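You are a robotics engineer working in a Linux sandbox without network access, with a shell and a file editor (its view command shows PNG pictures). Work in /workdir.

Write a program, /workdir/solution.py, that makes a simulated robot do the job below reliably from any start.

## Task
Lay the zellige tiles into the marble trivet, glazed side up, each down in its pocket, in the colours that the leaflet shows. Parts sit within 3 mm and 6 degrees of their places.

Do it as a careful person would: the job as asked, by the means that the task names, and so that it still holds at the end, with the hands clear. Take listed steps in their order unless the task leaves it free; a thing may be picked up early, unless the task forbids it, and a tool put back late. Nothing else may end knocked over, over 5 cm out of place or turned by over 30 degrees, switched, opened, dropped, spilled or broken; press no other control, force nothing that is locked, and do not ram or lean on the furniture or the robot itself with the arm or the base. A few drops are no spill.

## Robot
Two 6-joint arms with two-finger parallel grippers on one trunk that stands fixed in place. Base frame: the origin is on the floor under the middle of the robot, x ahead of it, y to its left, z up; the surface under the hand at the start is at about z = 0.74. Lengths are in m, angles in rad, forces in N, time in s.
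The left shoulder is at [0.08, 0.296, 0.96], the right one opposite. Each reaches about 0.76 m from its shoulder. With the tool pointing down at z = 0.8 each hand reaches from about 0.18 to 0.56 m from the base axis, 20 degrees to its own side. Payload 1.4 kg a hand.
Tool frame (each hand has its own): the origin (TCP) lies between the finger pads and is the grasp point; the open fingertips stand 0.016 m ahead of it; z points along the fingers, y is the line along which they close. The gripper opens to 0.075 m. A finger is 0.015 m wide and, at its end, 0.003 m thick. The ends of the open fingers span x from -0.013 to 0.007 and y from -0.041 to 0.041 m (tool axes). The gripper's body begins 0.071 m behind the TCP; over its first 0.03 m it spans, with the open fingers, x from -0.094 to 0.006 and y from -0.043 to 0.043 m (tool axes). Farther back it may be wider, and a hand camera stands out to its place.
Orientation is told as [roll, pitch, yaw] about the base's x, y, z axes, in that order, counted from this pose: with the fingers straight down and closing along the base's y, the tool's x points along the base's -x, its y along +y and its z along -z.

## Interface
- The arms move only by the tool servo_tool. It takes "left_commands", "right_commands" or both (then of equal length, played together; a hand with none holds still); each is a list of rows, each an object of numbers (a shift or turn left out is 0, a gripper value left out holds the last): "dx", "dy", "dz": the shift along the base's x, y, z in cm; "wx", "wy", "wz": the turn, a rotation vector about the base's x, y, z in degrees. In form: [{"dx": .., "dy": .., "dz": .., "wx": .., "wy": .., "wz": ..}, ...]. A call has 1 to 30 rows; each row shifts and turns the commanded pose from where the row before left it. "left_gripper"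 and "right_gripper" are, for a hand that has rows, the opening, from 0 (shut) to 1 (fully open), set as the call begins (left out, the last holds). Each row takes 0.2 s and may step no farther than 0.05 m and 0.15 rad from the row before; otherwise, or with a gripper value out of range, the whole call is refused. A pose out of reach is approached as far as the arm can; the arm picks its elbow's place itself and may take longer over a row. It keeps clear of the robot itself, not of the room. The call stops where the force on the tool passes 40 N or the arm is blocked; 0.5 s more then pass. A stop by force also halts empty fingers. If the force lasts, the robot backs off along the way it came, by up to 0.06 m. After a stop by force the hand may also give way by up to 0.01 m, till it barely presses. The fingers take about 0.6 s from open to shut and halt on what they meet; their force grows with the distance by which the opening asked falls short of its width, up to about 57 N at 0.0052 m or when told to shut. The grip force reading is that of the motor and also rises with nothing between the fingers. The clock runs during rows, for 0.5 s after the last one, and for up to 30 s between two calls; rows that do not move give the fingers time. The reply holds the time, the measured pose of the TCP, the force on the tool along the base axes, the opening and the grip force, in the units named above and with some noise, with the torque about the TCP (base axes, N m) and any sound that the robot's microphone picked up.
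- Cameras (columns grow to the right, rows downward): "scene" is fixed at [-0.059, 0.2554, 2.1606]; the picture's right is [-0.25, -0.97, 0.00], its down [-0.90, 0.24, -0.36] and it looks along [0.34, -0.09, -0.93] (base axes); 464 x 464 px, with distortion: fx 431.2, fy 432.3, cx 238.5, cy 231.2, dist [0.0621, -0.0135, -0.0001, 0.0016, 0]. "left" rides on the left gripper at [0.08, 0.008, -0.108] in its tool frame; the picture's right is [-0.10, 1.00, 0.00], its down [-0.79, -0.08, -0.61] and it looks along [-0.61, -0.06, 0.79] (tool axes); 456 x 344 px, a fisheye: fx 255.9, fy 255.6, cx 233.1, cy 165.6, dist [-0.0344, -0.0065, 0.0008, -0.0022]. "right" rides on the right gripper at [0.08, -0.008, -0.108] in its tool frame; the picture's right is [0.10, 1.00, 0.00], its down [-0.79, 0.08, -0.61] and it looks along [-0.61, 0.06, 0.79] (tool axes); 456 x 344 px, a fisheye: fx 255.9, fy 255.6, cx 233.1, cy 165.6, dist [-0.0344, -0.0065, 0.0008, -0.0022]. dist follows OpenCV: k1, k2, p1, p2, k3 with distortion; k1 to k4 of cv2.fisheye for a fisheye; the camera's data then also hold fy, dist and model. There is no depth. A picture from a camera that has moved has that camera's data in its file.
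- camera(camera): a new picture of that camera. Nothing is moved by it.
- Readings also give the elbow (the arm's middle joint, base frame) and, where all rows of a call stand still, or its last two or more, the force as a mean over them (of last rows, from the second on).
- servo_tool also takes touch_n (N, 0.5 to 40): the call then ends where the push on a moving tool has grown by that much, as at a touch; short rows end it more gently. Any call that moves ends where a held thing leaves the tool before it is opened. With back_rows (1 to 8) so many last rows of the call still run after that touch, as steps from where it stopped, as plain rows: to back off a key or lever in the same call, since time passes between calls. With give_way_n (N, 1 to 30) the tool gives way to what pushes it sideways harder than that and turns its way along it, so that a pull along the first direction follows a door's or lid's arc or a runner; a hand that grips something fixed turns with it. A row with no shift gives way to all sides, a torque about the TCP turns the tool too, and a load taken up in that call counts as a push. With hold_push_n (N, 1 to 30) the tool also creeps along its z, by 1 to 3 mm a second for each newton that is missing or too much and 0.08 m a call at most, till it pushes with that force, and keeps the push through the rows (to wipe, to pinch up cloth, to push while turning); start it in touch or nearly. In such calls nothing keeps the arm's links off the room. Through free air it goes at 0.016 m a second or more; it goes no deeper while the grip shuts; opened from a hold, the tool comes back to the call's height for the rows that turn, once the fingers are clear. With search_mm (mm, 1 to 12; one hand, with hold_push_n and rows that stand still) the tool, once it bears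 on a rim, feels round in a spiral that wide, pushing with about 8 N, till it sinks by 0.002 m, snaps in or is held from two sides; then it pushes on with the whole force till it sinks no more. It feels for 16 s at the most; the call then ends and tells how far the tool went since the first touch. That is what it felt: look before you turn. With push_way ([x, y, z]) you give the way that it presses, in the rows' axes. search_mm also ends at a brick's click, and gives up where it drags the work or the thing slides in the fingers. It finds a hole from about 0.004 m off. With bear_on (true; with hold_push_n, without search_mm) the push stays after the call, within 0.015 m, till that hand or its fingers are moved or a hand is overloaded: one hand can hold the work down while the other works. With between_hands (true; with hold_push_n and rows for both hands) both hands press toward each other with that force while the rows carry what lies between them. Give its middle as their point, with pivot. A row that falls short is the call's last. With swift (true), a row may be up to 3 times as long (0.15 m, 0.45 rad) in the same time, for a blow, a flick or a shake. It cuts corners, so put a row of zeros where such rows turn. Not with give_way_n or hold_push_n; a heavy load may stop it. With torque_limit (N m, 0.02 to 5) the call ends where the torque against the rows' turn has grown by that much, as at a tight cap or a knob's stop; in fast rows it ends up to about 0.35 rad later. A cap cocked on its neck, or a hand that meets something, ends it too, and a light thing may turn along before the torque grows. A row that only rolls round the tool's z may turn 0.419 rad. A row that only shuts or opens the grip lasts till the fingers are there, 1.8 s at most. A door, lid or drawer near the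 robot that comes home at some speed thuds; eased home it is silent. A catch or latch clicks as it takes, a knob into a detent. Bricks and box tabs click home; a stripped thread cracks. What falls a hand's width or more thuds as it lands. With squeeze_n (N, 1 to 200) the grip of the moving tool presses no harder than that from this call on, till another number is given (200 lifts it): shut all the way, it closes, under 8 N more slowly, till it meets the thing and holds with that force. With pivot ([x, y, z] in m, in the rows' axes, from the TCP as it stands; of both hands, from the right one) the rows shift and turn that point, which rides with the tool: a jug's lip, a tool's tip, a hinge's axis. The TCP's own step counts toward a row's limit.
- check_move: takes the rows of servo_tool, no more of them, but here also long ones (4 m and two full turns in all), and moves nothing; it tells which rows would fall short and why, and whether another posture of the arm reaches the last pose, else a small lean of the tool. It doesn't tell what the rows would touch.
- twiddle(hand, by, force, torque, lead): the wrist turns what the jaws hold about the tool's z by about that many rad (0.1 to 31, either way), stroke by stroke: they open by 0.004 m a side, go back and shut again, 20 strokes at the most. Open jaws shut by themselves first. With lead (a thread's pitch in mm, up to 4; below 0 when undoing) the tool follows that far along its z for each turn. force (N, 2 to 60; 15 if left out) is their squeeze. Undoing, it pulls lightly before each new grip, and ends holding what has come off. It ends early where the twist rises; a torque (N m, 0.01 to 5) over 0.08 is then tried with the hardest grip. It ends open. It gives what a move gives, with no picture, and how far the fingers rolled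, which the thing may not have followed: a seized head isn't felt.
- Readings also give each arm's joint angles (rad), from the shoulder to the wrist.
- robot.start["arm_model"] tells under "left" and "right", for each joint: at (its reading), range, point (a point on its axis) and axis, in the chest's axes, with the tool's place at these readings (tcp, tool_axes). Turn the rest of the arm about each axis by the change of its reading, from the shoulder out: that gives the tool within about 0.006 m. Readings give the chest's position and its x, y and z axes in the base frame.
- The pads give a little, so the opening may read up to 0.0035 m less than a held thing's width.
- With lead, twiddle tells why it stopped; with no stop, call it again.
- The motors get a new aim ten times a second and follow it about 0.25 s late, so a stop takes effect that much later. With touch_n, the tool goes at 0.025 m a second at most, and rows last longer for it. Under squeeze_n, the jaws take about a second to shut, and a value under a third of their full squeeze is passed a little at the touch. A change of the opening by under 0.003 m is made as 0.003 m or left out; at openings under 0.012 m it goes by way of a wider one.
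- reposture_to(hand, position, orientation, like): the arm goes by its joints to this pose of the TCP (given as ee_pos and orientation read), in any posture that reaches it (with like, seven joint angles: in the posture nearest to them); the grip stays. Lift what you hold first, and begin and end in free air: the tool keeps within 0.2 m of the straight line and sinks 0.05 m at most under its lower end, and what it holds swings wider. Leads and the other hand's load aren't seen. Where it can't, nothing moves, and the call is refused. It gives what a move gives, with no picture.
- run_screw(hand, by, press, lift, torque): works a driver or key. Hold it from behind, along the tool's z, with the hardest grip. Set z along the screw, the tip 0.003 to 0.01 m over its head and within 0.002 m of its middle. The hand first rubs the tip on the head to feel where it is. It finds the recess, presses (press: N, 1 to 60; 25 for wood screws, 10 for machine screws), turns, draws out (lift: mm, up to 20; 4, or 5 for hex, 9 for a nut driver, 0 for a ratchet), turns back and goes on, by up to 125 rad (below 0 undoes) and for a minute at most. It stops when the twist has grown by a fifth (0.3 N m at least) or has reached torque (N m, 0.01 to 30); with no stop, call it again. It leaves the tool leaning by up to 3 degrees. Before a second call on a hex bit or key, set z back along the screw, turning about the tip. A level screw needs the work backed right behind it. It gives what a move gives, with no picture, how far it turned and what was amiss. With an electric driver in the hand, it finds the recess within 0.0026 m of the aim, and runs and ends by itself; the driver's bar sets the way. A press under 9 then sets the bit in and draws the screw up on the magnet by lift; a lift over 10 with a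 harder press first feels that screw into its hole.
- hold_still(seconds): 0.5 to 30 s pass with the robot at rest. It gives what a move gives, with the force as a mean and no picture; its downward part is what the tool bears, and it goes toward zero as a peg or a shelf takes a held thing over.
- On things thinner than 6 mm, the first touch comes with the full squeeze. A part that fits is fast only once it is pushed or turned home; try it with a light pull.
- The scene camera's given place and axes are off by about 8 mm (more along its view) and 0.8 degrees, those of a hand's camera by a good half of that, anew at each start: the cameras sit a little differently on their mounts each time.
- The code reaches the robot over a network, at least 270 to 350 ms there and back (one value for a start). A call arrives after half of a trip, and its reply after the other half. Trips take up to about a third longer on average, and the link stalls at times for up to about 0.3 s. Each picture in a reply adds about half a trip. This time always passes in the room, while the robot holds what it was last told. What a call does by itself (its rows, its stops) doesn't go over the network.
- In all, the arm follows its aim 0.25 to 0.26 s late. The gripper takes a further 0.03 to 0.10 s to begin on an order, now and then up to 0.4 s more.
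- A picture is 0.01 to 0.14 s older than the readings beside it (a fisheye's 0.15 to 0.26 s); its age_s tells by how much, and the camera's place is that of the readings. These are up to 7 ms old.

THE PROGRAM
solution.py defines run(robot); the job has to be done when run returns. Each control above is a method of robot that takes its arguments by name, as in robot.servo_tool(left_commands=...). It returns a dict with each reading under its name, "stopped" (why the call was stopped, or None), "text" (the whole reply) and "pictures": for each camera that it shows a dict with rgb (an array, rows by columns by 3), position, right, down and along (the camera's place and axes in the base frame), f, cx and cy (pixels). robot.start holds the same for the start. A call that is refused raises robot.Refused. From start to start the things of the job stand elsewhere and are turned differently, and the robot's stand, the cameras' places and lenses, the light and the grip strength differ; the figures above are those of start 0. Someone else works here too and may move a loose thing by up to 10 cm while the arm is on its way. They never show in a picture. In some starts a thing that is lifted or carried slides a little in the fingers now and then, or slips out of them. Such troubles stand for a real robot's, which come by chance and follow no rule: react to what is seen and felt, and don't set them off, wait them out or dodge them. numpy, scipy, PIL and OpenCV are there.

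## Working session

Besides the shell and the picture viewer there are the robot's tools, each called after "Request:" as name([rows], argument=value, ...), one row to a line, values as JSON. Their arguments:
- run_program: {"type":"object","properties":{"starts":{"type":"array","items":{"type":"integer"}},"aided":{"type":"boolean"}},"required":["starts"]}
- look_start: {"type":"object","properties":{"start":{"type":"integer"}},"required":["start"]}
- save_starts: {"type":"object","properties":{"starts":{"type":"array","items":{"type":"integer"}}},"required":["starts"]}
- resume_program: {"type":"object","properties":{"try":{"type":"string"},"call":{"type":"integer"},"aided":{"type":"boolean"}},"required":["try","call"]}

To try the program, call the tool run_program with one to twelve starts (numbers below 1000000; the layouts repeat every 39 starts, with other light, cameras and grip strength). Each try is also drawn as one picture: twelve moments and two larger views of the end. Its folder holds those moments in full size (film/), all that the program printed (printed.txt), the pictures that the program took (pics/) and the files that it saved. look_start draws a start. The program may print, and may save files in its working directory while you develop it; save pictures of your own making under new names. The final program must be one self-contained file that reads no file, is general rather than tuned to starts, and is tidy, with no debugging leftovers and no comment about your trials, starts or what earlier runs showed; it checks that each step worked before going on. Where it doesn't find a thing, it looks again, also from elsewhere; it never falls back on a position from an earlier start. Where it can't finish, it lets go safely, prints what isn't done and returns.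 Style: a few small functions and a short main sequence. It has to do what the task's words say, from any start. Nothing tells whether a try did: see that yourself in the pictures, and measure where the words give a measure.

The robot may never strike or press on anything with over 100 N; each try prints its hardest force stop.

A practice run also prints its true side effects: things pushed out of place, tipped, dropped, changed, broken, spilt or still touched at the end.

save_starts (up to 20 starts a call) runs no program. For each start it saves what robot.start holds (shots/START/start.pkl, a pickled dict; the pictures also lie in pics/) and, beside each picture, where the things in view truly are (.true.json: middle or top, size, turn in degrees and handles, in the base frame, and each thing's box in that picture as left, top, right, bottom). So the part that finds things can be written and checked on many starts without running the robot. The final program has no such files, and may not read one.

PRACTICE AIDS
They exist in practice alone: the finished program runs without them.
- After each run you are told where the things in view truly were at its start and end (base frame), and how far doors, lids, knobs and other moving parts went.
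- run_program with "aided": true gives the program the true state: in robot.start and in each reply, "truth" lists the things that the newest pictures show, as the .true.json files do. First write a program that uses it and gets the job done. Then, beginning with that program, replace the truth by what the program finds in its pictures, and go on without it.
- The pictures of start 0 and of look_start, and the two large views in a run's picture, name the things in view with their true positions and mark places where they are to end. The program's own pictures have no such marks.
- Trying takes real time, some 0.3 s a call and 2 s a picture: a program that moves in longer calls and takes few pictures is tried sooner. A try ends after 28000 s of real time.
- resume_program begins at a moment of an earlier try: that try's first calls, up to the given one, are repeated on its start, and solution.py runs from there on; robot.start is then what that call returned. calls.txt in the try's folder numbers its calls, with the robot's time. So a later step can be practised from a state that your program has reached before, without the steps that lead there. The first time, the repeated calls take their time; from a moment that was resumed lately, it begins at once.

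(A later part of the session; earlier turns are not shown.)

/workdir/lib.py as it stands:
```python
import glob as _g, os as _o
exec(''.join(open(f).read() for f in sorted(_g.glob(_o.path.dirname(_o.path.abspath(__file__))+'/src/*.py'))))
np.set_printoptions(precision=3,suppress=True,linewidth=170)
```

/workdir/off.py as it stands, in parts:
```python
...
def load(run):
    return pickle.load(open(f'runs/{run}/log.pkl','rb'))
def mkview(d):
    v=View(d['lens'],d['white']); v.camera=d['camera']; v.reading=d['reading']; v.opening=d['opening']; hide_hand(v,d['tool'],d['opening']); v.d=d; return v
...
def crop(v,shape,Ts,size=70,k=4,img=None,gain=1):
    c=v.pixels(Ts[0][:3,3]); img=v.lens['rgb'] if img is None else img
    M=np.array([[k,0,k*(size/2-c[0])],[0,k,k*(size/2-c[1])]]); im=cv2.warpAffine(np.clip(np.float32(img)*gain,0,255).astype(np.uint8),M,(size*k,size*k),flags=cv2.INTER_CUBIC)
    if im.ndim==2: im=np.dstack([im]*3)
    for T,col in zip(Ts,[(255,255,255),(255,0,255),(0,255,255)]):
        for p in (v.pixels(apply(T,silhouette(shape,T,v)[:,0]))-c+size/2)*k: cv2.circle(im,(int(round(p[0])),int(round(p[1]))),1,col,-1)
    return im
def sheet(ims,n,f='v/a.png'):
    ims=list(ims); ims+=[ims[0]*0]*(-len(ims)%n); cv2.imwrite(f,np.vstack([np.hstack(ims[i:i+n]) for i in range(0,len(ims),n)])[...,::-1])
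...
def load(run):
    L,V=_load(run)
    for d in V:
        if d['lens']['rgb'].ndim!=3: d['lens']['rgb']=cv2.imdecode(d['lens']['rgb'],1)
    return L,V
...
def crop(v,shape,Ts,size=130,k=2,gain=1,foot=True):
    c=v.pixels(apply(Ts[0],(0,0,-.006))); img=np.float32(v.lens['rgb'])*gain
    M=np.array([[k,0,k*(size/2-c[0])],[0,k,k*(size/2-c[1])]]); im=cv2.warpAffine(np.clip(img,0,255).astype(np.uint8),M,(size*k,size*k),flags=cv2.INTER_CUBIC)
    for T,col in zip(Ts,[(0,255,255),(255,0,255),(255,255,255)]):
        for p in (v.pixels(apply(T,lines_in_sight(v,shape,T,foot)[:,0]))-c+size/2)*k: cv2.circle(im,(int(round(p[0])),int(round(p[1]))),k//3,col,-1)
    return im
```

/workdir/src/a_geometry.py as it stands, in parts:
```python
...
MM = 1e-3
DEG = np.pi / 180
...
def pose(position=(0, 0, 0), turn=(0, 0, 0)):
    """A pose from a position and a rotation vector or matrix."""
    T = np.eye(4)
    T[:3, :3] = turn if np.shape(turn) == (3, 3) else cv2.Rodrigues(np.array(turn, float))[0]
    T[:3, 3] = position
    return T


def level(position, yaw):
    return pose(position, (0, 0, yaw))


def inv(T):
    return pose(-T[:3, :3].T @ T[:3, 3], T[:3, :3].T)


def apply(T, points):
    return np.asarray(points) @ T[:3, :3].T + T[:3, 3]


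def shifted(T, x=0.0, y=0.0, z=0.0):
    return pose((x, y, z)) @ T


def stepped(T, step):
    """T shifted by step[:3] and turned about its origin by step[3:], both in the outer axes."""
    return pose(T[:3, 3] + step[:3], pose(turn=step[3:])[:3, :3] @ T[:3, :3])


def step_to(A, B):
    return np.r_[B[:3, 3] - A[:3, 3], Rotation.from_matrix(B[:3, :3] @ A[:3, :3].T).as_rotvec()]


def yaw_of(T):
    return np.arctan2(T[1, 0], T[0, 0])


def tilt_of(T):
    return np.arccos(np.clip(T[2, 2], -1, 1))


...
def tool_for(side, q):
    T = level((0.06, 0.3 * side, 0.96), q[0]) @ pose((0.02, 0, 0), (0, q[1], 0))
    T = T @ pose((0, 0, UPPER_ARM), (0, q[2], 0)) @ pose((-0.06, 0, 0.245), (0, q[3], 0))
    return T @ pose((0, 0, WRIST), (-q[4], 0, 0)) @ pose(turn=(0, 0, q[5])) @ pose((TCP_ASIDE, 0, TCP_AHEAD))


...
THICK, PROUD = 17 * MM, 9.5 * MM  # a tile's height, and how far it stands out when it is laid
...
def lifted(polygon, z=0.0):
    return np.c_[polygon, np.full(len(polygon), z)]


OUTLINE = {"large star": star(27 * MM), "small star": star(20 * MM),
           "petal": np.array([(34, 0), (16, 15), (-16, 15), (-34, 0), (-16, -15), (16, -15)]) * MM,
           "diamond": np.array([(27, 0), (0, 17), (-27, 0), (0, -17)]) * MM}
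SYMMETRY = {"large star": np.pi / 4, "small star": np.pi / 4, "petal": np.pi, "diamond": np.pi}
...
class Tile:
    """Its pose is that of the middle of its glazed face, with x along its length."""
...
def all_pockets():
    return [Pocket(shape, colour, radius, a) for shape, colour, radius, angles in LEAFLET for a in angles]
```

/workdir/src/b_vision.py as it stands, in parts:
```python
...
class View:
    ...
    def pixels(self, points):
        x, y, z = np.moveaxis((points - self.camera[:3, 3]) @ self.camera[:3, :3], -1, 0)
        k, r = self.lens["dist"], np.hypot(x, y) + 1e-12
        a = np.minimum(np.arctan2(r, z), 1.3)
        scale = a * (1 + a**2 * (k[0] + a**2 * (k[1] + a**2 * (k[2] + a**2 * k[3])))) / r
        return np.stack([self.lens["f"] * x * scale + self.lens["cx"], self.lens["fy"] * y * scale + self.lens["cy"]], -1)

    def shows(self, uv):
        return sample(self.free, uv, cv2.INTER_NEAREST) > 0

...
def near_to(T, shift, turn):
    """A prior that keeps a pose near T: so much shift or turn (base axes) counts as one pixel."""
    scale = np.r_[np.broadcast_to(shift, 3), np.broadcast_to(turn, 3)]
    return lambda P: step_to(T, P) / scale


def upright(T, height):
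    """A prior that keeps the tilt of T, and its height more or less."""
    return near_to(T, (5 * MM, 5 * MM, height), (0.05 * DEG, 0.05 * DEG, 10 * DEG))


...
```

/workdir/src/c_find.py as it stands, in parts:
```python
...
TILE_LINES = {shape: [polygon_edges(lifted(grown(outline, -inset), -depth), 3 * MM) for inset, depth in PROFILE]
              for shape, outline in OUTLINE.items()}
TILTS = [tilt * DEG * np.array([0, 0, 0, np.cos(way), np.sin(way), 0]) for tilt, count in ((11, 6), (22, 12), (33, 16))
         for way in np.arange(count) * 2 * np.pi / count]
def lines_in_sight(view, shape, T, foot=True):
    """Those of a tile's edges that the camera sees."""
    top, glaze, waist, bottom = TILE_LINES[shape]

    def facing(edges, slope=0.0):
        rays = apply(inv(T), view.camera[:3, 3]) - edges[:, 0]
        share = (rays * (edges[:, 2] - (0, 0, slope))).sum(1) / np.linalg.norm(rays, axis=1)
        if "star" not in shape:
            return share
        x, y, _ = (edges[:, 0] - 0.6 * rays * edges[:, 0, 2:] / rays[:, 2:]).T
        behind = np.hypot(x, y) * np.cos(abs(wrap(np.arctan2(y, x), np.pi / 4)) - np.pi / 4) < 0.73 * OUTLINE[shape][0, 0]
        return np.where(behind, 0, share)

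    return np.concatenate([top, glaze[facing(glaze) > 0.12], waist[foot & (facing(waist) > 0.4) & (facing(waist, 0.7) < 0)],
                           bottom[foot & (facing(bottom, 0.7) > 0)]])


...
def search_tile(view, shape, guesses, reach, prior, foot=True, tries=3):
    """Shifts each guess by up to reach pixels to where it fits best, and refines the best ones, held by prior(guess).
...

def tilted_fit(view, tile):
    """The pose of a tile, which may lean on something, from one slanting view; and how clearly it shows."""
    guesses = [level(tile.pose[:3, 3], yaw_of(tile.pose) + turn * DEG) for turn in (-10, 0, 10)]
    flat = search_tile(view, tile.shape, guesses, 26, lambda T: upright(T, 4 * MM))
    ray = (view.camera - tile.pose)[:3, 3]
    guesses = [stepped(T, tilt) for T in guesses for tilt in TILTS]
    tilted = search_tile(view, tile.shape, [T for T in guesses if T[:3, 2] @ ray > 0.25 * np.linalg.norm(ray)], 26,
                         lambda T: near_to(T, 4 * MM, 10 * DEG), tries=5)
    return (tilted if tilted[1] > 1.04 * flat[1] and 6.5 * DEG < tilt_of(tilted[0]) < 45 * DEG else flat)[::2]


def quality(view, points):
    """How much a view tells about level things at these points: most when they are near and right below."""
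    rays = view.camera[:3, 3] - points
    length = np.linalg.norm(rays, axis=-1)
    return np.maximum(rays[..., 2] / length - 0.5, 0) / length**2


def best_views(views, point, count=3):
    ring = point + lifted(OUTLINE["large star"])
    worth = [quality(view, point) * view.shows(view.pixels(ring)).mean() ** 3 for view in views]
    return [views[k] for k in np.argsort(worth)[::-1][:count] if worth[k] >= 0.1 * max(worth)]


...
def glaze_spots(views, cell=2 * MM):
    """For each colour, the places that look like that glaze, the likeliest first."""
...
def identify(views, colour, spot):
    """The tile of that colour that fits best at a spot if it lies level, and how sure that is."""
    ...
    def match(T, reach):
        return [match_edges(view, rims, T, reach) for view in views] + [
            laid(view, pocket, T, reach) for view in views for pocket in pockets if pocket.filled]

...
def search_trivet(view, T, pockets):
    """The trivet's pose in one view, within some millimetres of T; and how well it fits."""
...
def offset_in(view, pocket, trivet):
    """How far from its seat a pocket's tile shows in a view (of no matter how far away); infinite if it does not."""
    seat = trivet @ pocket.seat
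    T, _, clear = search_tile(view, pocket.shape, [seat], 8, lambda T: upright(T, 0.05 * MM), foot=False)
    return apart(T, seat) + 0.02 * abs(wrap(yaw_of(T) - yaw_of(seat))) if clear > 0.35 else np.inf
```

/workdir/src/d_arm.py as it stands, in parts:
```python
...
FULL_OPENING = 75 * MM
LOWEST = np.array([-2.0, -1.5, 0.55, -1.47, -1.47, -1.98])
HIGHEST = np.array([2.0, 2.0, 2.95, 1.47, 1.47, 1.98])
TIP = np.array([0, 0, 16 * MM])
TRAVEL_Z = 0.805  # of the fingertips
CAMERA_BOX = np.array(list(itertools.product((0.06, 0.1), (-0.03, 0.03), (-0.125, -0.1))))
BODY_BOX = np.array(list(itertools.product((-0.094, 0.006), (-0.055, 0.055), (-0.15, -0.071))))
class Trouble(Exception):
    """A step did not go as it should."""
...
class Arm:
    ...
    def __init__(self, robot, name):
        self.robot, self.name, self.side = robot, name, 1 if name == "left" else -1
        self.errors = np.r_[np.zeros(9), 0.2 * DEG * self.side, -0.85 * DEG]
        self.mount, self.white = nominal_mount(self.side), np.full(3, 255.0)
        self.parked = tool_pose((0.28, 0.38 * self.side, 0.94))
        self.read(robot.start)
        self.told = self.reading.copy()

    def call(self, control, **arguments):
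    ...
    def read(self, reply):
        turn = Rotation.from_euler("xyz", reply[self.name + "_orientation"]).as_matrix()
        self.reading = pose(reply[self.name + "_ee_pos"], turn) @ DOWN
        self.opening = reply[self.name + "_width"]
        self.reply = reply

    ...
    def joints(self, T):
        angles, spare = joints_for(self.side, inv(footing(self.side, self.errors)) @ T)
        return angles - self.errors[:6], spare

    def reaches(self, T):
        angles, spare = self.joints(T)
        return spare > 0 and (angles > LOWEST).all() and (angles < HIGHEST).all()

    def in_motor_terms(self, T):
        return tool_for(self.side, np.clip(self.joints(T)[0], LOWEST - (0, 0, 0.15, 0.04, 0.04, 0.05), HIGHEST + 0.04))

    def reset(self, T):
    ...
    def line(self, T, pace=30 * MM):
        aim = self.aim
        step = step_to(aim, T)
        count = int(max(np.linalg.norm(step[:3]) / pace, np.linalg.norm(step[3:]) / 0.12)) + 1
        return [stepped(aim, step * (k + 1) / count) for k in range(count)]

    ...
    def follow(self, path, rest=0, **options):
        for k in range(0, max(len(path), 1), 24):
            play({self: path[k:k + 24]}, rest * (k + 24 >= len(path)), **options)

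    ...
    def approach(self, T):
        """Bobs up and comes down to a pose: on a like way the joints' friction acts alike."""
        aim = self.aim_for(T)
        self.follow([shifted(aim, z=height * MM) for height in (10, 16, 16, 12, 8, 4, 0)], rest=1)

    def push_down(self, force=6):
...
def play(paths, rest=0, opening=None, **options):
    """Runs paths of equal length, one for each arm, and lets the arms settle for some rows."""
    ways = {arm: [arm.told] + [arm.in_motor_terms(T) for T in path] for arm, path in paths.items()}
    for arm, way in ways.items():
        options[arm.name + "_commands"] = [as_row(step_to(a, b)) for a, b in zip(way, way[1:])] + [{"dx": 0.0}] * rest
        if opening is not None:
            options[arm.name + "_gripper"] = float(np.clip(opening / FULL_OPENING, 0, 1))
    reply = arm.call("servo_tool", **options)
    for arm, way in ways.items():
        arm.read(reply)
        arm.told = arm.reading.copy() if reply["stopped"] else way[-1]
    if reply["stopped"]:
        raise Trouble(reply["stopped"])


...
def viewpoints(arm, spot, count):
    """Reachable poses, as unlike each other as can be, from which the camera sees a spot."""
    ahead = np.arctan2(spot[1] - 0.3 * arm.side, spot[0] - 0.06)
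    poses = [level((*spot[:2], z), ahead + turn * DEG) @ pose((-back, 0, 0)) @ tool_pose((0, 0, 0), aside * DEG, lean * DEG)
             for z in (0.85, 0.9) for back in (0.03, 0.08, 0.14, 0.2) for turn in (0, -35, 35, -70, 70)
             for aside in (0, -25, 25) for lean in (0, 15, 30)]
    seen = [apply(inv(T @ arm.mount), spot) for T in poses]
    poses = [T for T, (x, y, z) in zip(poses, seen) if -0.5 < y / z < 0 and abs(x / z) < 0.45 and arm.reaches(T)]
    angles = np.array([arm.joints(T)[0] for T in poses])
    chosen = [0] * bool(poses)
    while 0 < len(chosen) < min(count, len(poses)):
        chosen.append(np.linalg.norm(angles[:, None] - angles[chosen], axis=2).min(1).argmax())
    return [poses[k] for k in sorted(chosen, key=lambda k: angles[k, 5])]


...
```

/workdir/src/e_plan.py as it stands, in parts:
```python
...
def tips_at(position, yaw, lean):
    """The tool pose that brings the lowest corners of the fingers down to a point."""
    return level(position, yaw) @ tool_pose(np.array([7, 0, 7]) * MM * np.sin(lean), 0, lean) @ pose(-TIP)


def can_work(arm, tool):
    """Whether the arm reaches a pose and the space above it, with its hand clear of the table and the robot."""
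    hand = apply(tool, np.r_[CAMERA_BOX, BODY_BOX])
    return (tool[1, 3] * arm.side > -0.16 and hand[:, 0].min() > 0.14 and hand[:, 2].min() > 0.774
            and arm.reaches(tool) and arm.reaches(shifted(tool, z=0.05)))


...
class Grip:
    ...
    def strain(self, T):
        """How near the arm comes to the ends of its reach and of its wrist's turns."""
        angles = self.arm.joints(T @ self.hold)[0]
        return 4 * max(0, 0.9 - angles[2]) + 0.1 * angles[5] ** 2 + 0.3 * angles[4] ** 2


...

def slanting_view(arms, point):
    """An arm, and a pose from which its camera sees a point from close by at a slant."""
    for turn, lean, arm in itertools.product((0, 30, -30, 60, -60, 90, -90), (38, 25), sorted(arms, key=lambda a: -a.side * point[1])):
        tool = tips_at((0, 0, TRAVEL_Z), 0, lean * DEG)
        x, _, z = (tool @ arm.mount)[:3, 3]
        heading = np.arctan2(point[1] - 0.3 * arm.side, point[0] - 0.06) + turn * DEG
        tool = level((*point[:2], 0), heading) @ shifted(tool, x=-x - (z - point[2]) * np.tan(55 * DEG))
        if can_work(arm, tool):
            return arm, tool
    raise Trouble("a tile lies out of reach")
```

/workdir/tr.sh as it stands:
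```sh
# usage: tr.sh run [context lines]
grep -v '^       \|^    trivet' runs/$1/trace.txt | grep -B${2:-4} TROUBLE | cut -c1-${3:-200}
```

View /workdir/v/b.png

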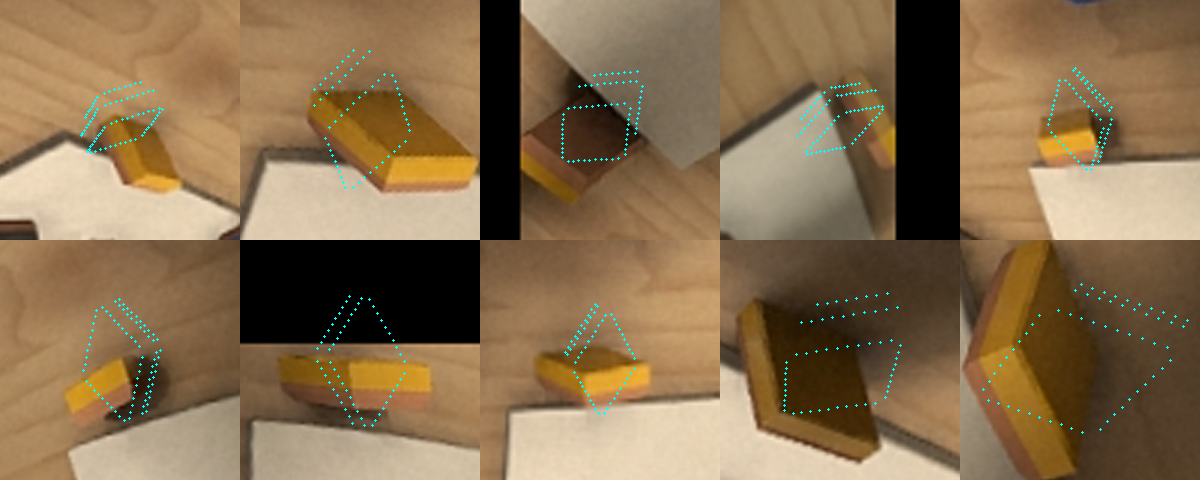

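View /workdir/v/a.png

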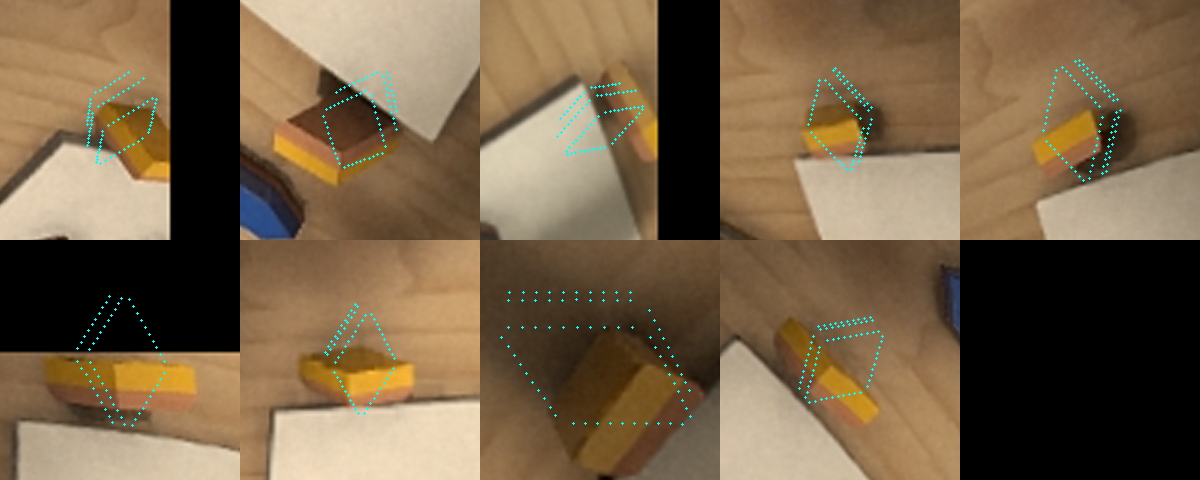

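```bash
cd /workdir && python3 - <<'E'
from off import *
import glob,collections,re
C=collections.Counter()
for f in glob.glob('runs/*/moves.pkl'):
    for m in pickle.load(open(f,'rb')):
        for l in m['text'].split('\n'):
            if not re.match(r'(time|left_|right_|chest)',l): C[re.sub(r'-?[\d.]+','#',l)[:260]]+=1
for k,n in C.most_common(20): print(n,k)
E
cat > e9.py <<'E'
from off import *
import sys
for run in sys.argv[1:]:
    L,V=load(run)
    for l in L:
        if l['kind']!='survey': continue
        # pockets filled before this survey: from last trivet log
        k=L.index(l); prev=[x for x in L[:k] if x['kind']=='trivet'][-1]
        if not any(prev['filled']): continue
        P_=all_pockets()
        for p,f in zip(P_,prev['filled']): p.filled=f
        vs=[mkview(V[i]) for i in l['views']]
        seen={v:search_trivet(v,l['trivet'],P_) for v in best_views(vs,l['trivet'][:3,3],4)}
        print(run,l['views'][0],'shares',[round(s[1],2) for s in seen.values()],'min offs',*[f"{min(offset_in(v,p,s[0]) for v,s in seen.items())*1e3:.1f}" for p in P_ if p.filled])
E
python3 e9.py 023_start0 023_start3 023_start10 023_start11 023_start28
```

```text
1422 right joints allow a turn about the tool's z of: [#, #]
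1401 left joints allow a turn about the tool's z of: [#, #]
18 right hand out of reach, approached as far as the arm can: row # (row #: the arm would meet the robot's body; short by # m and # rad)
16 left hand out of reach, approached as far as the arm can: row # (row #: the arm would meet the robot's body; short by # m and # rad)
5 the left tool went since the first touch: [#, #, #]
2 stopped in row # (left hand): it sank and bears again, or is held from two sides; the commanded pose is now the measured one
023_start0 54 shares [np.float64(0.97), np.float64(0.92), np.float64(0.95), np.float64(0.97)] min offs 1.0 0.9 0.6
023_start0 68 shares [np.float64(0.98), np.float64(0.98), np.float64(0.96), np.float64(0.94)] min offs 0.6 0.4 0.6
023_start0 84 shares [np.float64(0.97), np.float64(0.93), np.float64(0.95)] min offs 1.2 2.1 0.6
023_start0 100 shares [np.float64(0.96), np.float64(0.94), np.float64(0.92), np.float64(0.95)] min offs 1.0 1.0 0.9
023_start0 114 shares [np.float64(0.98), np.float64(0.97), np.float64(0.97), np.float64(0.94)] min offs 0.6 0.8 0.9
023_start0 130 shares [np.float64(0.96), np.float64(0.93), np.float64(0.96), np.float64(0.98)] min offs 0.7 0.8 0.4
023_start3 189 shares [np.float64(0.85), np.float64(0.7), np.float64(0.82), np.float64(0.66)] min offs 0.3 0.9 1.0 0.1 0.3 0.0 0.7 0.7 0.6 0.9 0.5 1.8 0.5 0.8 0.6 0.9 0.8 0.6 1.7
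023_start10 71 shares [np.float64(0.95), np.float64(0.93), np.float64(0.94), np.float64(0.92)] min offs 1.3 0.5 1.8 0.9
023_start10 87 shares [np.float64(0.95), np.float64(0.95), np.float64(0.94), np.float64(0.94)] min offs 0.7 0.7 1.1 1.0
023_start10 126 shares [np.float64(0.93), np.float64(0.93), np.float64(0.92), np.float64(0.91)] min offs 0.8 0.4 1.2 1.1 0.3 0.6
023_start10 153 shares [np.float64(0.92), np.float64(0.91), np.float64(0.91), np.float64(0.89)] min offs 0.9 0.8 0.8 1.2 0.6 0.8 1.5
023_start10 181 shares [np.float64(0.91), np.float64(0.89), np.float64(0.91), np.float64(0.9)] min offs 0.2 0.5 0.6 1.0 0.7 0.7 1.5 0.3
023_start10 277 shares [np.float64(0.82), np.float64(0.81), np.float64(0.77), np.float64(0.8)] min offs 0.4 0.4 0.6 0.4 0.5 0.5 0.3 0.9 0.8 1.6 1.5 1.6 0.8 0.8 0.4 1.1 0.9 0.7 0.9
023_start11 41 shares [np.float64(0.97), np.float64(0.97), np.float64(0.95), np.float64(0.96)] min offs 1.1 1.7
023_start11 69 shares [np.float64(0.94), np.float64(0.97), np.float64(0.93), np.float64(0.93)] min offs 1.2 1.1 1.4 1.4
023_start11 82 shares [np.float64(0.94), np.float64(0.88), np.float64(0.91), np.float64(0.87)] min offs 0.8 1.2 1.6 1.0
023_start11 95 shares [np.float64(0.95), np.float64(0.96), np.float64(0.94), np.float64(0.94)] min offs 0.9 1.9 1.0 0.8
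023_start11 108 shares [np.float64(0.94), np.float64(0.97), np.float64(0.93), np.float64(0.94)] min offs 1.3 1.3 1.1 1.1
023_start11 121 shares [np.float64(0.95), np.float64(0.93), np.float64(0.93), np.float64(0.93)] min offs 0.9 1.7 1.4 1.0
023_start28 124 shares [np.float64(0.83), np.float64(0.85)] min offs 0.5 4.2 0.6 0.7 1.5 0.5 0.9 1.2 1.1 1.0 0.9 2.8
023_start28 193 shares [np.float64(0.78), np.float64(0.78), np.float64(0.81)] min offs 0.8 0.5 0.8 0.9 0.3 0.5 0.8 0.3 0.7 1.3 1.6 0.4 0.4 0.3 0.9 1.1 2.1 0.8
023_start28 214 shares [np.float64(0.77), np.float64(0.76)] min offs 0.7 0.3 0.9 1.2 0.8 0.9 1.5 1.3 0.4 3.2 1.8 0.3 1.1 2.0 1.0 1.2 0.0 1.9
023_start28 228 shares [np.float64(0.71), np.float64(0.78)] min offs 0.4 3.5 0.2 0.5 1.3 0.3 0.9 1.4 0.3 0.7 2.1 2.6 2.2 1.1 2.1 2.5 0.0
023_start28 244 shares [np.float64(0.76), np.float64(0.73), np.float64(0.74)] min offs 0.4 0.5 0.8 1.0 0.5 0.6 0.8 0.2 0.7 1.8 1.6 0.5 0.4 1.0 1.6 0.4
023_start28 277 shares [np.float64(0.78), np.float64(0.79)] min offs 0.5 0.3 0.6 1.0 0.8 1.1 1.1 1.0 0.8 3.5 1.4 0.2 1.2 2.3 0.9 1.3 0.0 0.0
```

```bash
cd /workdir && sh tr.sh 023_start10 4 170; echo; sh tr.sh 023_start28 2 150 | head -40; python3 - <<'E'
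from off import *
import glob,collections,re
seen=set()
for f in glob.glob('runs/*/moves.pkl'):
    for m in pickle.load(open(f,'rb')):
        for l in m['text'].split('\n'):
            if 'out of reach' in l or 'stopped' in l:
                k=(f[5:17],m['who'][2:4][0])
                if k not in seen: seen.add(k); print(k,m['n'],l[:20],l[60:170])
E
```

```text
   insert True [-1.  -1.3  0.4 -0.5  0.5 -0.2] F [-8.6 -4.8  7.7] w28.8
    offset_in v69 0.92 [-0.6 -1.4  0.   0.  -0.  -0.1]  err[-1.2  4.6  1.7] tilt 0/0
t=528 call 222 left lean 34 w30 blue petal [379.1 269.2 759.9] y-1 t8
    locate v70 0.13 [11.2  5.5  6.7  0.   0.   3.3] 
!! TROUBLE the blue petal is not seen where it was call 229
--
   width 29.1 held [1.  0.  0.2]
    -> table [230.  -92.2 757. ] y-68 t0
    see v86 0.89 [-0.4  0.  -0.1 -0.3 -0.1  0. ]  err[ 0.8  4.7 -2.3] tilt 0/0
t=686 call 285 left lean 34 w30 blue petal [230.2 -90.9 754.8] y-67 t0
!! TROUBLE the blue petal is not felt where it was call 288
--
    see v124 0.45 [ 0.7 -1.1  1.7 -0.6 -0.3  0. ]  err[-2.9  6.1 -1.1] tilt 1/1
t=1020 call 430 right lean 20 w30 green petal [269.9  69.1 756.1] y68 t0
   felt -3.0 F 7.8
    locate v125 0.42 [  1.2 -10.5  -0.    0.   -0.    2.1]  err[-0.9 -4.4 -3.4] tilt 0/0
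!! TROUBLE the green petal is not seen where it was call 438
--
t=1241 call 524 left lean 20 w30 green petal [311.  147.5 754. ] y0 t0
   felt 2.0 F 8.5
    locate v151 0.50 [-6.5  2.5 -0.   0.  -0.   1.8] 
    locate v152 0.42 [ 2.1  1.3 -0.  -0.   0.   1.1] 
!! TROUBLE the green petal is not seen where it was call 536
--
    see v179 0.56 [-0.1  1.5  2.2  0.6  0.   0. ]  err[-0.8  0.6 -2.4] tilt 1/1
t=1501 call 632 right lean 34 w30 green petal [306.9 151.9 754.3] y45 t0
   felt -1.3 F 7.3
    locate v180 0.84 [ 3.5  6.8 -0.  -0.   0.  10. ]  err[-0.6  4.8 -3.5] tilt 0/0
!! TROUBLE servo_tool was refused: row 1 steps farther than a row can; nothing moved call 640

    see v121 0.88 [-0.1 -0.  -0.1  0.5 -0.7  0. ]  err[  0.6 -21.1   0.1] tilt 1/1
    see v122 0.91 [-0.   0.   0.   0.2 -0.3 -0. ]  err[  2.  -20.7   0.6] tilt 0/2
!! TROUBLE the trivet is not where it was call 423
--
    see v190 0.69 [ 0.2  0.5  1.1 -0.1  0.3 -0. ] 
    see v191 0.81 [-0.1  0.1 -0.  -0.1  0.2  0. ] 
!! TROUBLE the trivet is not where it was call 662
--
    see v212 0.76 [ 0.1  0.1  0.3 -0.1  0.2 -0. ] 
   insert True [ 0.4  0.6  0.  -0.1  0.1  0.2] F [-7.  -2.4  4. ] w35.9
!! TROUBLE the trivet is not where it was call 731
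--
  study v226 red small star 0.77 [635.9 -86.3 766.9] y1 t0 
  study v227 yellow diamond 0.82 [583.4 -81.8 763.8] y-4 t10  err[  8.8 -13.5  -5.6] tilt 10/0
!! TROUBLE the yellow diamond is not where it seemed to be call 767
--
  study v242 yellow diamond 0.88 [575.4 -86.  769.8] y2 t0  err[ -0.6 -18.    0.3] tilt 0/0
  study v243 black diamond 0.73 [ 560.  -156.8  760. ] y130 t9 
!! TROUBLE the black diamond is not where it seemed to be call 806
--
    see v274 0.75 [-0.1  0.2 -0.1 -0.1  0.1  0. ] 
    see v275 0.72 [-0.   0.1  0.1 -0.   0.1 -0. ] 
!! TROUBLE the trivet is not where it was call 926
--
    -> yellow diamond at 0 degrees [570.4 -89.1 769.5] y2 t0
    see v300 0.79 [-0.5 -0.4 -1.   0.2 -0.3  0. ]  err[ -4.1 -23.6   2.9] tilt 0/1
!! TROUBLE the trivet is not where it was call 1027
--
    raise Trouble("the trivet is not where it was")
  File "solution.py", line 1341, in _ti
    if STATE['troubles'] > MAX_TROUBLES: raise RuntimeError('too many troubles')
('022_start3/m', '_exp') 0 stopped in row 10 (l s held from two sides; the commanded pose is now the measured one
('023_start0/m', 'feel_top') 0 right hand out of re ow 1 (row 1: the arm would meet the robot's body; short by 0.0 m and 0.0 rad)
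('023_start0/m', 'take') 4 right hand out of re ow 2 (row 2: the arm would meet the robot's body; short by 0.004 m and 0.0 rad)
('023_start0/m', 'g') 3 right hand out of re ow 1 (row 1: the arm would meet the robot's body; short by 0.005 m and 0.017 rad)
('023_start11/', 'g') 3 left hand out of rea w 1 (row 1: the arm would meet the robot's body; short by 0.005 m and 0.0 rad)
('023_start11/', 'feel_top') 0 left hand out of rea w 1 (row 1: the arm would meet the robot's body; short by 0.0 m and 0.0 rad)
('023_start10/', 'feel_top') 14 left hand out of rea w 14 (row 14: the arm would meet the robot's body; short by 0.003 m and 0.0 rad)
('023_start10/', 'g') 3 left hand out of rea w 1 (row 1: the arm would meet the robot's body; short by 0.005 m and 0.0 rad)
('023_start10/', 'pick') 7 left hand out of rea w 5 (row 5: the arm would meet the robot's body; short by 0.003 m and 0.0 rad)
```

```bash
cd /workdir && grep -h slid runs/*/trace.txt | cut -c1-200; cp -r src old/src_v4 && python3 - <<'E'
import re
def sub(f,a,b,n=1):
    s=open(f).read(); assert s.count(a)==n,(f,a,s.count(a)); open(f,'w').write(s.replace(a,b))
A,B,C,D,E,F=[f'src/{x}.py' for x in 'a_geometry b_vision c_find d_arm e_plan f_job'.split()]
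# ---- arm
sub(D,'''LOWEST = np.array([-2.0, -1.5, 0.55, -1.47, -1.47, -1.98])
HIGHEST = np.array([2.0, 2.0, 2.95, 1.47, 1.47, 1.98])
''','''LOWEST = np.array([-2.0, -1.5, 0.55, -1.4, -1.47, -1.9])
HIGHEST = np.array([2.0, 2.0, 2.95, 1.4, 1.47, 1.9])
OVERRUN = np.array([0.04, 0.04, 0.15, 0.11, 0.04, 0.12])  # how far a correction may take the joints beyond these
''')
sub(D,'''        self.read(robot.start)
        self.told = self.reading.copy()
''','''        self.read(robot.start)
        self.told, self.mishaps = self.reading.copy(), []
''')
sub(D,'''        angles, spare = self.joints(T)
        return spare > 0 and (angles > LOWEST).all() and (angles < HIGHEST).all()

    def in_motor_terms(self, T):
        return tool_for(self.side, np.clip(self.joints(T)[0], LOWEST - (0, 0, 0.15, 0.04, 0.04, 0.05), HIGHEST + 0.04))
''','''        """Whether the joints allow a pose, with the hand clear of the robot's own body."""
        angles, spare = self.joints(T)
        if spare <= 0 or (angles < LOWEST).any() or (angles > HIGHEST).any():
            return False
        told = tool_for(self.side, angles)
        x, _, z = apply(told, CAMERA_BOX).min(0)
        return x > (0.178 if z < 0.855 else 0.135) and apply(told, BODY_BOX)[:, 0].min() > 0.183

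    def shyness(self, T):
        """About how often something has gone wrong in a pose like this."""
        return sum(np.exp(-np.sum((step_to(P, T) / np.repeat([0.05, 0.4], 3)) ** 2)) for P in self.mishaps)

    def in_motor_terms(self, T):
        return tool_for(self.side, np.clip(self.joints(T)[0], LOWEST - OVERRUN, HIGHEST + OVERRUN))
''')
sub(D,'''        self.follow([shifted(aim, z=height * MM) for height in (10, 16, 16, 12, 8, 4, 0)], rest=1)
''','''        self.follow(self.line(shifted(aim, z=10 * MM)) + [shifted(aim, z=z * MM) for z in (16, 16, 12, 8, 4, 0)], rest=1)
''')
sub(D,'''    for arm, way in ways.items():
        arm.read(reply)
        arm.told = arm.reading.copy() if reply["stopped"] else way[-1]
    if reply["stopped"]:
        raise Trouble(reply["stopped"])
''','''    stopped = reply["stopped"] or next((line for line in reply["text"].splitlines() if "out of reach" in line), None)
    for arm, way in ways.items():
        arm.read(reply)
        arm.told = arm.reading.copy() if stopped else way[-1]
    if stopped:
        raise Trouble(stopped)
''')
sub(D,'''    poses = [T for T, (x, y, z) in zip(poses, seen) if -0.5 < y / z < 0 and abs(x / z) < 0.45 and arm.reaches(T)]
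    angles = np.array([arm.joints(T)[0] for T in poses])
    chosen = [0] * bool(poses)
    while 0 < len(chosen) < min(count, len(poses)):
''','''    poses = [T for T, (x, y, z) in zip(poses, seen) if -0.5 < y / z < 0 and abs(x / z) < 0.45
             and arm.reaches(T) and abs(arm.joints(T)[0][5]) < 1.7 and arm.shyness(T) < 0.5]
    if len(poses) < count:
        raise Trouble(f"the {arm.name} hand cannot get a view of the trivet")
    angles, chosen = np.array([arm.joints(T)[0] for T in poses]), [0]
    while len(chosen) < count:
''')
# ---- plan
sub(E,'''    """Whether the arm reaches a pose and the space above it, with its hand clear of the table and the robot."""
    hand = apply(tool, np.r_[CAMERA_BOX, BODY_BOX])
    return (tool[1, 3] * arm.side > -0.16 and hand[:, 0].min() > 0.14 and hand[:, 2].min() > 0.774
            and arm.reaches(tool) and arm.reaches(shifted(tool, z=0.05)))
''','''    """Whether the arm reaches a pose and the space above it, with its hand clear of what lies on the table."""
    return (tool[1, 3] * arm.side > -0.16 and apply(tool, np.r_[CAMERA_BOX, BODY_BOX])[:, 2].min() > 0.774
            and arm.reaches(tool) and arm.reaches(shifted(tool, z=0.05)))
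''')
sub(E,'''        """How near the arm comes to the ends of its reach and of its wrist's turns."""
        angles = self.arm.joints(T @ self.hold)[0]
        return 4 * max(0, 0.9 - angles[2]) + 0.1 * angles[5] ** 2 + 0.3 * angles[4] ** 2
''','''        """How near the arm comes to the ends of its reach and of its wrist's turns, and to its mishaps."""
        *_, elbow, _, bend, roll = self.arm.joints(T @ self.hold)[0]
        return 4 * max(0, 0.9 - elbow) + 0.3 * bend**2 + 0.1 * roll**2 + 2 * self.arm.shyness(T @ self.hold)
''')
s=open(E).read(); k=s.index('def slanting_view')
open(E,'w').write(s[:k]+'''def slanting_view(arms, point):
    """An arm, and a pose from which its camera sees a point from close by at a slant."""
    views = []
    for arm, turn, (lean, slant) in itertools.product(arms, np.arange(-90, 91, 30), ((38, 55), (25, 55), (10, 40), (0, 30))):
        tool = tips_at((0, 0, TRAVEL_Z), 0, lean * DEG)
        x, _, z = (tool @ arm.mount)[:3, 3]
        heading = np.arctan2(point[1] - 0.3 * arm.side, point[0] - 0.06) + turn * DEG
        tool = level((*point[:2], 0), heading) @ shifted(tool, x=-x - (z - point[2]) * np.tan(slant * DEG))
        if can_work(arm, tool):
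            views.append((abs(turn) / 30 - lean / 30 - slant / 6 - arm.side * point[1] + 5 * arm.shyness(tool), arm, tool))
    if not views:
        raise Trouble("a tile lies out of reach")
    return min(views, key=first)[1:]
''')
E
cat > e10.py <<'E'
from off import *
for run in ['017_start37','019_start37']:
    L,V=load(run)
    sv=[l for l in L if l['kind']=='survey']
    vs=[mkview(V[i]) for i in sv[0]['views']] if sv else [mkview(d) for d in pickle.load(open('surv.pkl','rb'))[run]]
    for s in glaze_spots(vs)['yellow'][:7]:
        t,sure=identify(best_views(vs,s),'yellow',s); print(run,s*1e3,round(sure,2))
    print([(l['view'],l['colour'],round(l['share'],2)) for l in L if l['kind']=='study' and np.hypot(l['guess'][0,3]-.346,l['guess'][1,3]-.281)<.04])
E
python3 e10.py; cat st6.py | head -30
```

```text
slid [561.5 -13.3 760. ] y103 t0 -> [548.6 -10.1 760. ] y107 t0
slid [512.3  38.2 760. ] y103 t0 -> [473.5  38.6 760. ] y102 t0
slid [561.7 -13.  760. ] y103 t0 -> [522.4 -11.5 760. ] y113 t0 goal [517.  -13.2 760. ] y114 t0
017_start37 [534. 400. 760.] 1.02
017_start37 [ 462. -440.  760.] 0.97
017_start37 [ 462. -240.  760.] 1.02
017_start37 [340. 282. 760.] 0.2
017_start37 [686. 388. 760.] 0.03
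[]
019_start37 [546. 390. 760.] 1.03
019_start37 [ 458. -448.  760.] 0.96
019_start37 [ 462. -248.  760.] 1.0
019_start37 [350. 276. 760.] 0.11
019_start37 [700. 374. 760.] 0.03
019_start37 [746. 256. 760.] 0
[]
from st1 import *
report(lambda s:tilted_fit(s['v'],Tile(s['shape'],s['colour'],level((*s['guess'][:2,3],.761),yaw_of(s['guess'])))))
for i,s in enumerate(ST):
    if s['kind']=='pre': s['S']=ST[i-1]['F']
for zs in (.3,1,4):
    def pre(s): return search_tile(s['v'],s['shape'],[s['S']],16,lambda T:near_to(T,(5*MM,5*MM,zs*MM),(.2*DEG,.2*DEG,10*DEG)))[::2]
    report(pre,'pre',zs==1)
    D=np.array([step_to(s['S'],s['F'])*U for s in ST if s['kind']=='pre' and s['sh']>.3]); print('  vs study',D.mean(0),D.std(0),abs(D).max(0))
```

```bash
cd /workdir && python3 - <<'E'
def sub(f,a,b,n=1):
    s=open(f).read(); assert s.count(a)==n,(f,a,s.count(a)); open(f,'w').write(s.replace(a,b))
A,B,C,D,E,F=[f'src/{x}.py' for x in 'a_geometry b_vision c_find d_arm e_plan f_job'.split()]
sub(C,'''    top, glaze, waist, bottom = TILE_LINES[shape]

    def facing(edges, slope=0.0):
        rays = apply(inv(T), view.camera[:3, 3]) - edges[:, 0]
''','''    top, glaze, waist, bottom = TILE_LINES[shape]
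    eye = apply(inv(T), view.camera[:3, 3])

    def facing(edges, slope=0.0):
        rays = eye - edges[:, 0]
''')
sub(C,'''        if "star" not in shape:
            return share
''','''        if "star" not in shape or eye[2] < 30 * MM:
            return share
''')
sub(C,'''    return np.concatenate([top, glaze[facing(glaze) > 0.12], waist[foot & (facing(waist) > 0.4) & (facing(waist, 0.7) < 0)],
                           bottom[foot & (facing(bottom, 0.7) > 0)]])
''','''    return np.concatenate([top[(eye[2] > 0) | (facing(top) > 0)], glaze[facing(glaze) > 0.12],
                           waist[foot & (facing(waist) > 0.4) & (facing(waist, 0.7) < 0)],
                           bottom[foot & ((eye[2] < -THICK) | (facing(bottom, 0.7) > 0))]])
''')
s=open(C).read(); a=s.index('def tilted_fit'); b=s.index('def quality')
open(C,'w').write(s[:a]+'''def turned(T, by):
    return [T @ level((0, 0, 0), turn) for turn in (0, -by, by)]


def on_its_side(shape, spot):
    """Poses in which a tile stands on one of its sides at a spot."""
    hull = cv2.convexHull(np.float32(OUTLINE[shape]))[:, 0]
    sides = {round(np.arctan2(y, x) / DEG) % round(SYMMETRY[shape] / DEG) for x, y in np.roll(hull, -1, 0) - hull}
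    return [level(spot, heading) @ pose(turn=(np.pi / 2, 0, 0)) @ level((0, 0, THICK / 2), -side * DEG)
            for side in sides for heading in np.arange(0, 360, 12) * DEG]


def tilted_fit(view, tile):
    """The pose of a tile, which may lean on something or stand on its side, from one slanting view; and how clearly it shows."""
    def fit(guesses):
        return search_tile(view, tile.shape, guesses, 26, lambda T: near_to(T, 4 * MM, 10 * DEG), tries=5)

    spot, guesses = tile.pose[:3, 3], turned(level(tile.pose[:3, 3], yaw_of(tile.pose)), 10 * DEG)
    ray = (view.camera[:3, 3] - spot) / np.linalg.norm(view.camera[:3, 3] - spot)
    flat = search_tile(view, tile.shape, guesses, 26, lambda T: upright(T, 4 * MM))
    tilted = fit([P for T in guesses for tilt in TILTS if (P := stepped(T, tilt))[:3, 2] @ ray > 0.25])
    lying = tilted if tilted[1] > 1.04 * flat[1] and 6.5 * DEG < tilt_of(tilted[0]) < 45 * DEG else flat
    standing = search_tile(view, tile.shape, on_its_side(tile.shape, spot), 26, lambda T: upright(T, 2 * MM), tries=5)
    tilted_fit.last = flat, tilted, standing
    return (standing if standing[1] > 1.3 * lying[1] else lying)[::2]


'''+s[b:])
E
cat > e11.py <<'E'
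from off import *
import glob,time
from multiprocessing import Pool
def f(run):
    L,V=load(run); out=[]
    for l in L:
        if l['kind']!='study' or 'colour' not in l: continue
        d=V[l['view']]; v=mkview(d); t=time.time()
        tilted_fit(v,Tile(l['shape'],l['colour'],l['guess'])); fl,ti,st=tilted_fit.last
        out.append((run,l['view'],l['shape'],max(fl[1],ti[1]),max(fl[2],ti[2]),st[1],st[2],time.time()-t))
    return out
runs=[r.split('/')[1] for r in glob.glob('runs/019*/log.pkl')+glob.glob('runs/023*/log.pkl')]
R=sum(Pool(2).map(f,runs),[])
print(len(R),'time',np.mean([r[-1] for r in R]))
for r in sorted(R,key=lambda r:-r[5]/max(r[3],1))[:10]: print(*[round(x,2) if isinstance(x,float) else x for x in r])
E
python3 e11.py
cat > e12.py <<'E'
from off import *
ims=[]
for run in ['017_start37','019_start37']:
    L,V=load(run)
    for i,d in enumerate(V):
        ts=[t for t in d['truth'] or [] if t.get('tilt',0)>60]
        if not ts: continue
        v=mkview(d); c=np.array(ts[0]['centre'])
        if v.shows(v.pixels(c+lifted(OUTLINE['large star']))).all() and np.linalg.norm(v.camera[:3,3]-c)<.3:
            T,cl=tilted_fit(v,Tile('diamond','yellow',level((*c[:2],.76),0))); fl,ti,st=tilted_fit.last
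            print(run,i,d['who'],round(np.linalg.norm(v.camera[:3,3]-c),2),*[f'{x[1]:.0f}/{x[2]:.2f}' for x in (fl,ti,st)],(apply(st[0],(0,0,-.0085))-c)*1e3,round(np.arctan2(st[0][1,2],st[0][0,2])/DEG))
            ims.append(crop(v,'diamond',[st[0]],size=110,k=2))
sheet(ims,5)
E
python3 e12.py
```

```text
260 time 0.15645299141223615
019_start28 25 diamond -17.54 0.21 34.7 0.44 0.14
019_start21 31 diamond 18.72 0.38 28.89 0.42 0.14
019_start10 32 diamond 98.11 0.78 72.3 0.54 0.14
023_start28 32 petal 171.73 0.92 110.46 0.59 0.17
023_start28 257 diamond 131.39 0.75 83.63 0.56 0.14
023_start28 95 diamond 112.14 0.75 71.14 0.54 0.14
023_start10 202 diamond 101.95 0.8 63.62 0.5 0.14
019_start14 44 petal 174.51 0.87 104.61 0.66 0.16
019_start28 31 diamond 125.9 0.82 67.17 0.53 0.14
019_start28 28 petal 166.96 0.92 86.71 0.53 0.17Traceback (most recent call last):
  File "/workdir/e12.py", line 11, in <module>
    print(run,i,d['who'],round(np.linalg.norm(v.camera[:3,3]-c),2),*[f'{x[1]:.0f}/{x[2]:.2f}' for x in (fl,ti,st)],(apply(st[0],(0,0,-.0085))-c)*1e3,round(np.arctan2(st[0][1,2],st[0][0,2])/DEG))
                ~^^^^^^^
KeyError: 'who'
```

```bash
cd /workdir && sed -i "s/d\['who'\],/d.get('who'),/" e12.py && python3 e12.py
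```

```text
017_start37 30 None 0.17 -23/0.21 7/0.33 83/0.75 [5.7 0.6 4.4] -175
019_start37 3 study_trivet 0.24 -23/0.15 26/0.49 133/0.89 [-2.1  4.5  5.8] -177
019_start37 6 study_trivet 0.28 -9/0.20 38/0.55 74/0.83 [-1.6  4.5  5.6] -1
019_start37 32 _collect 0.2 14/0.38 11/0.35 143/0.79 [ 2.7 -9.3  4.2] 179
019_start37 33 _collect 0.17 -20/0.21 20/0.40 161/0.81 [ 4.7 -7.6  5.2] -174
```

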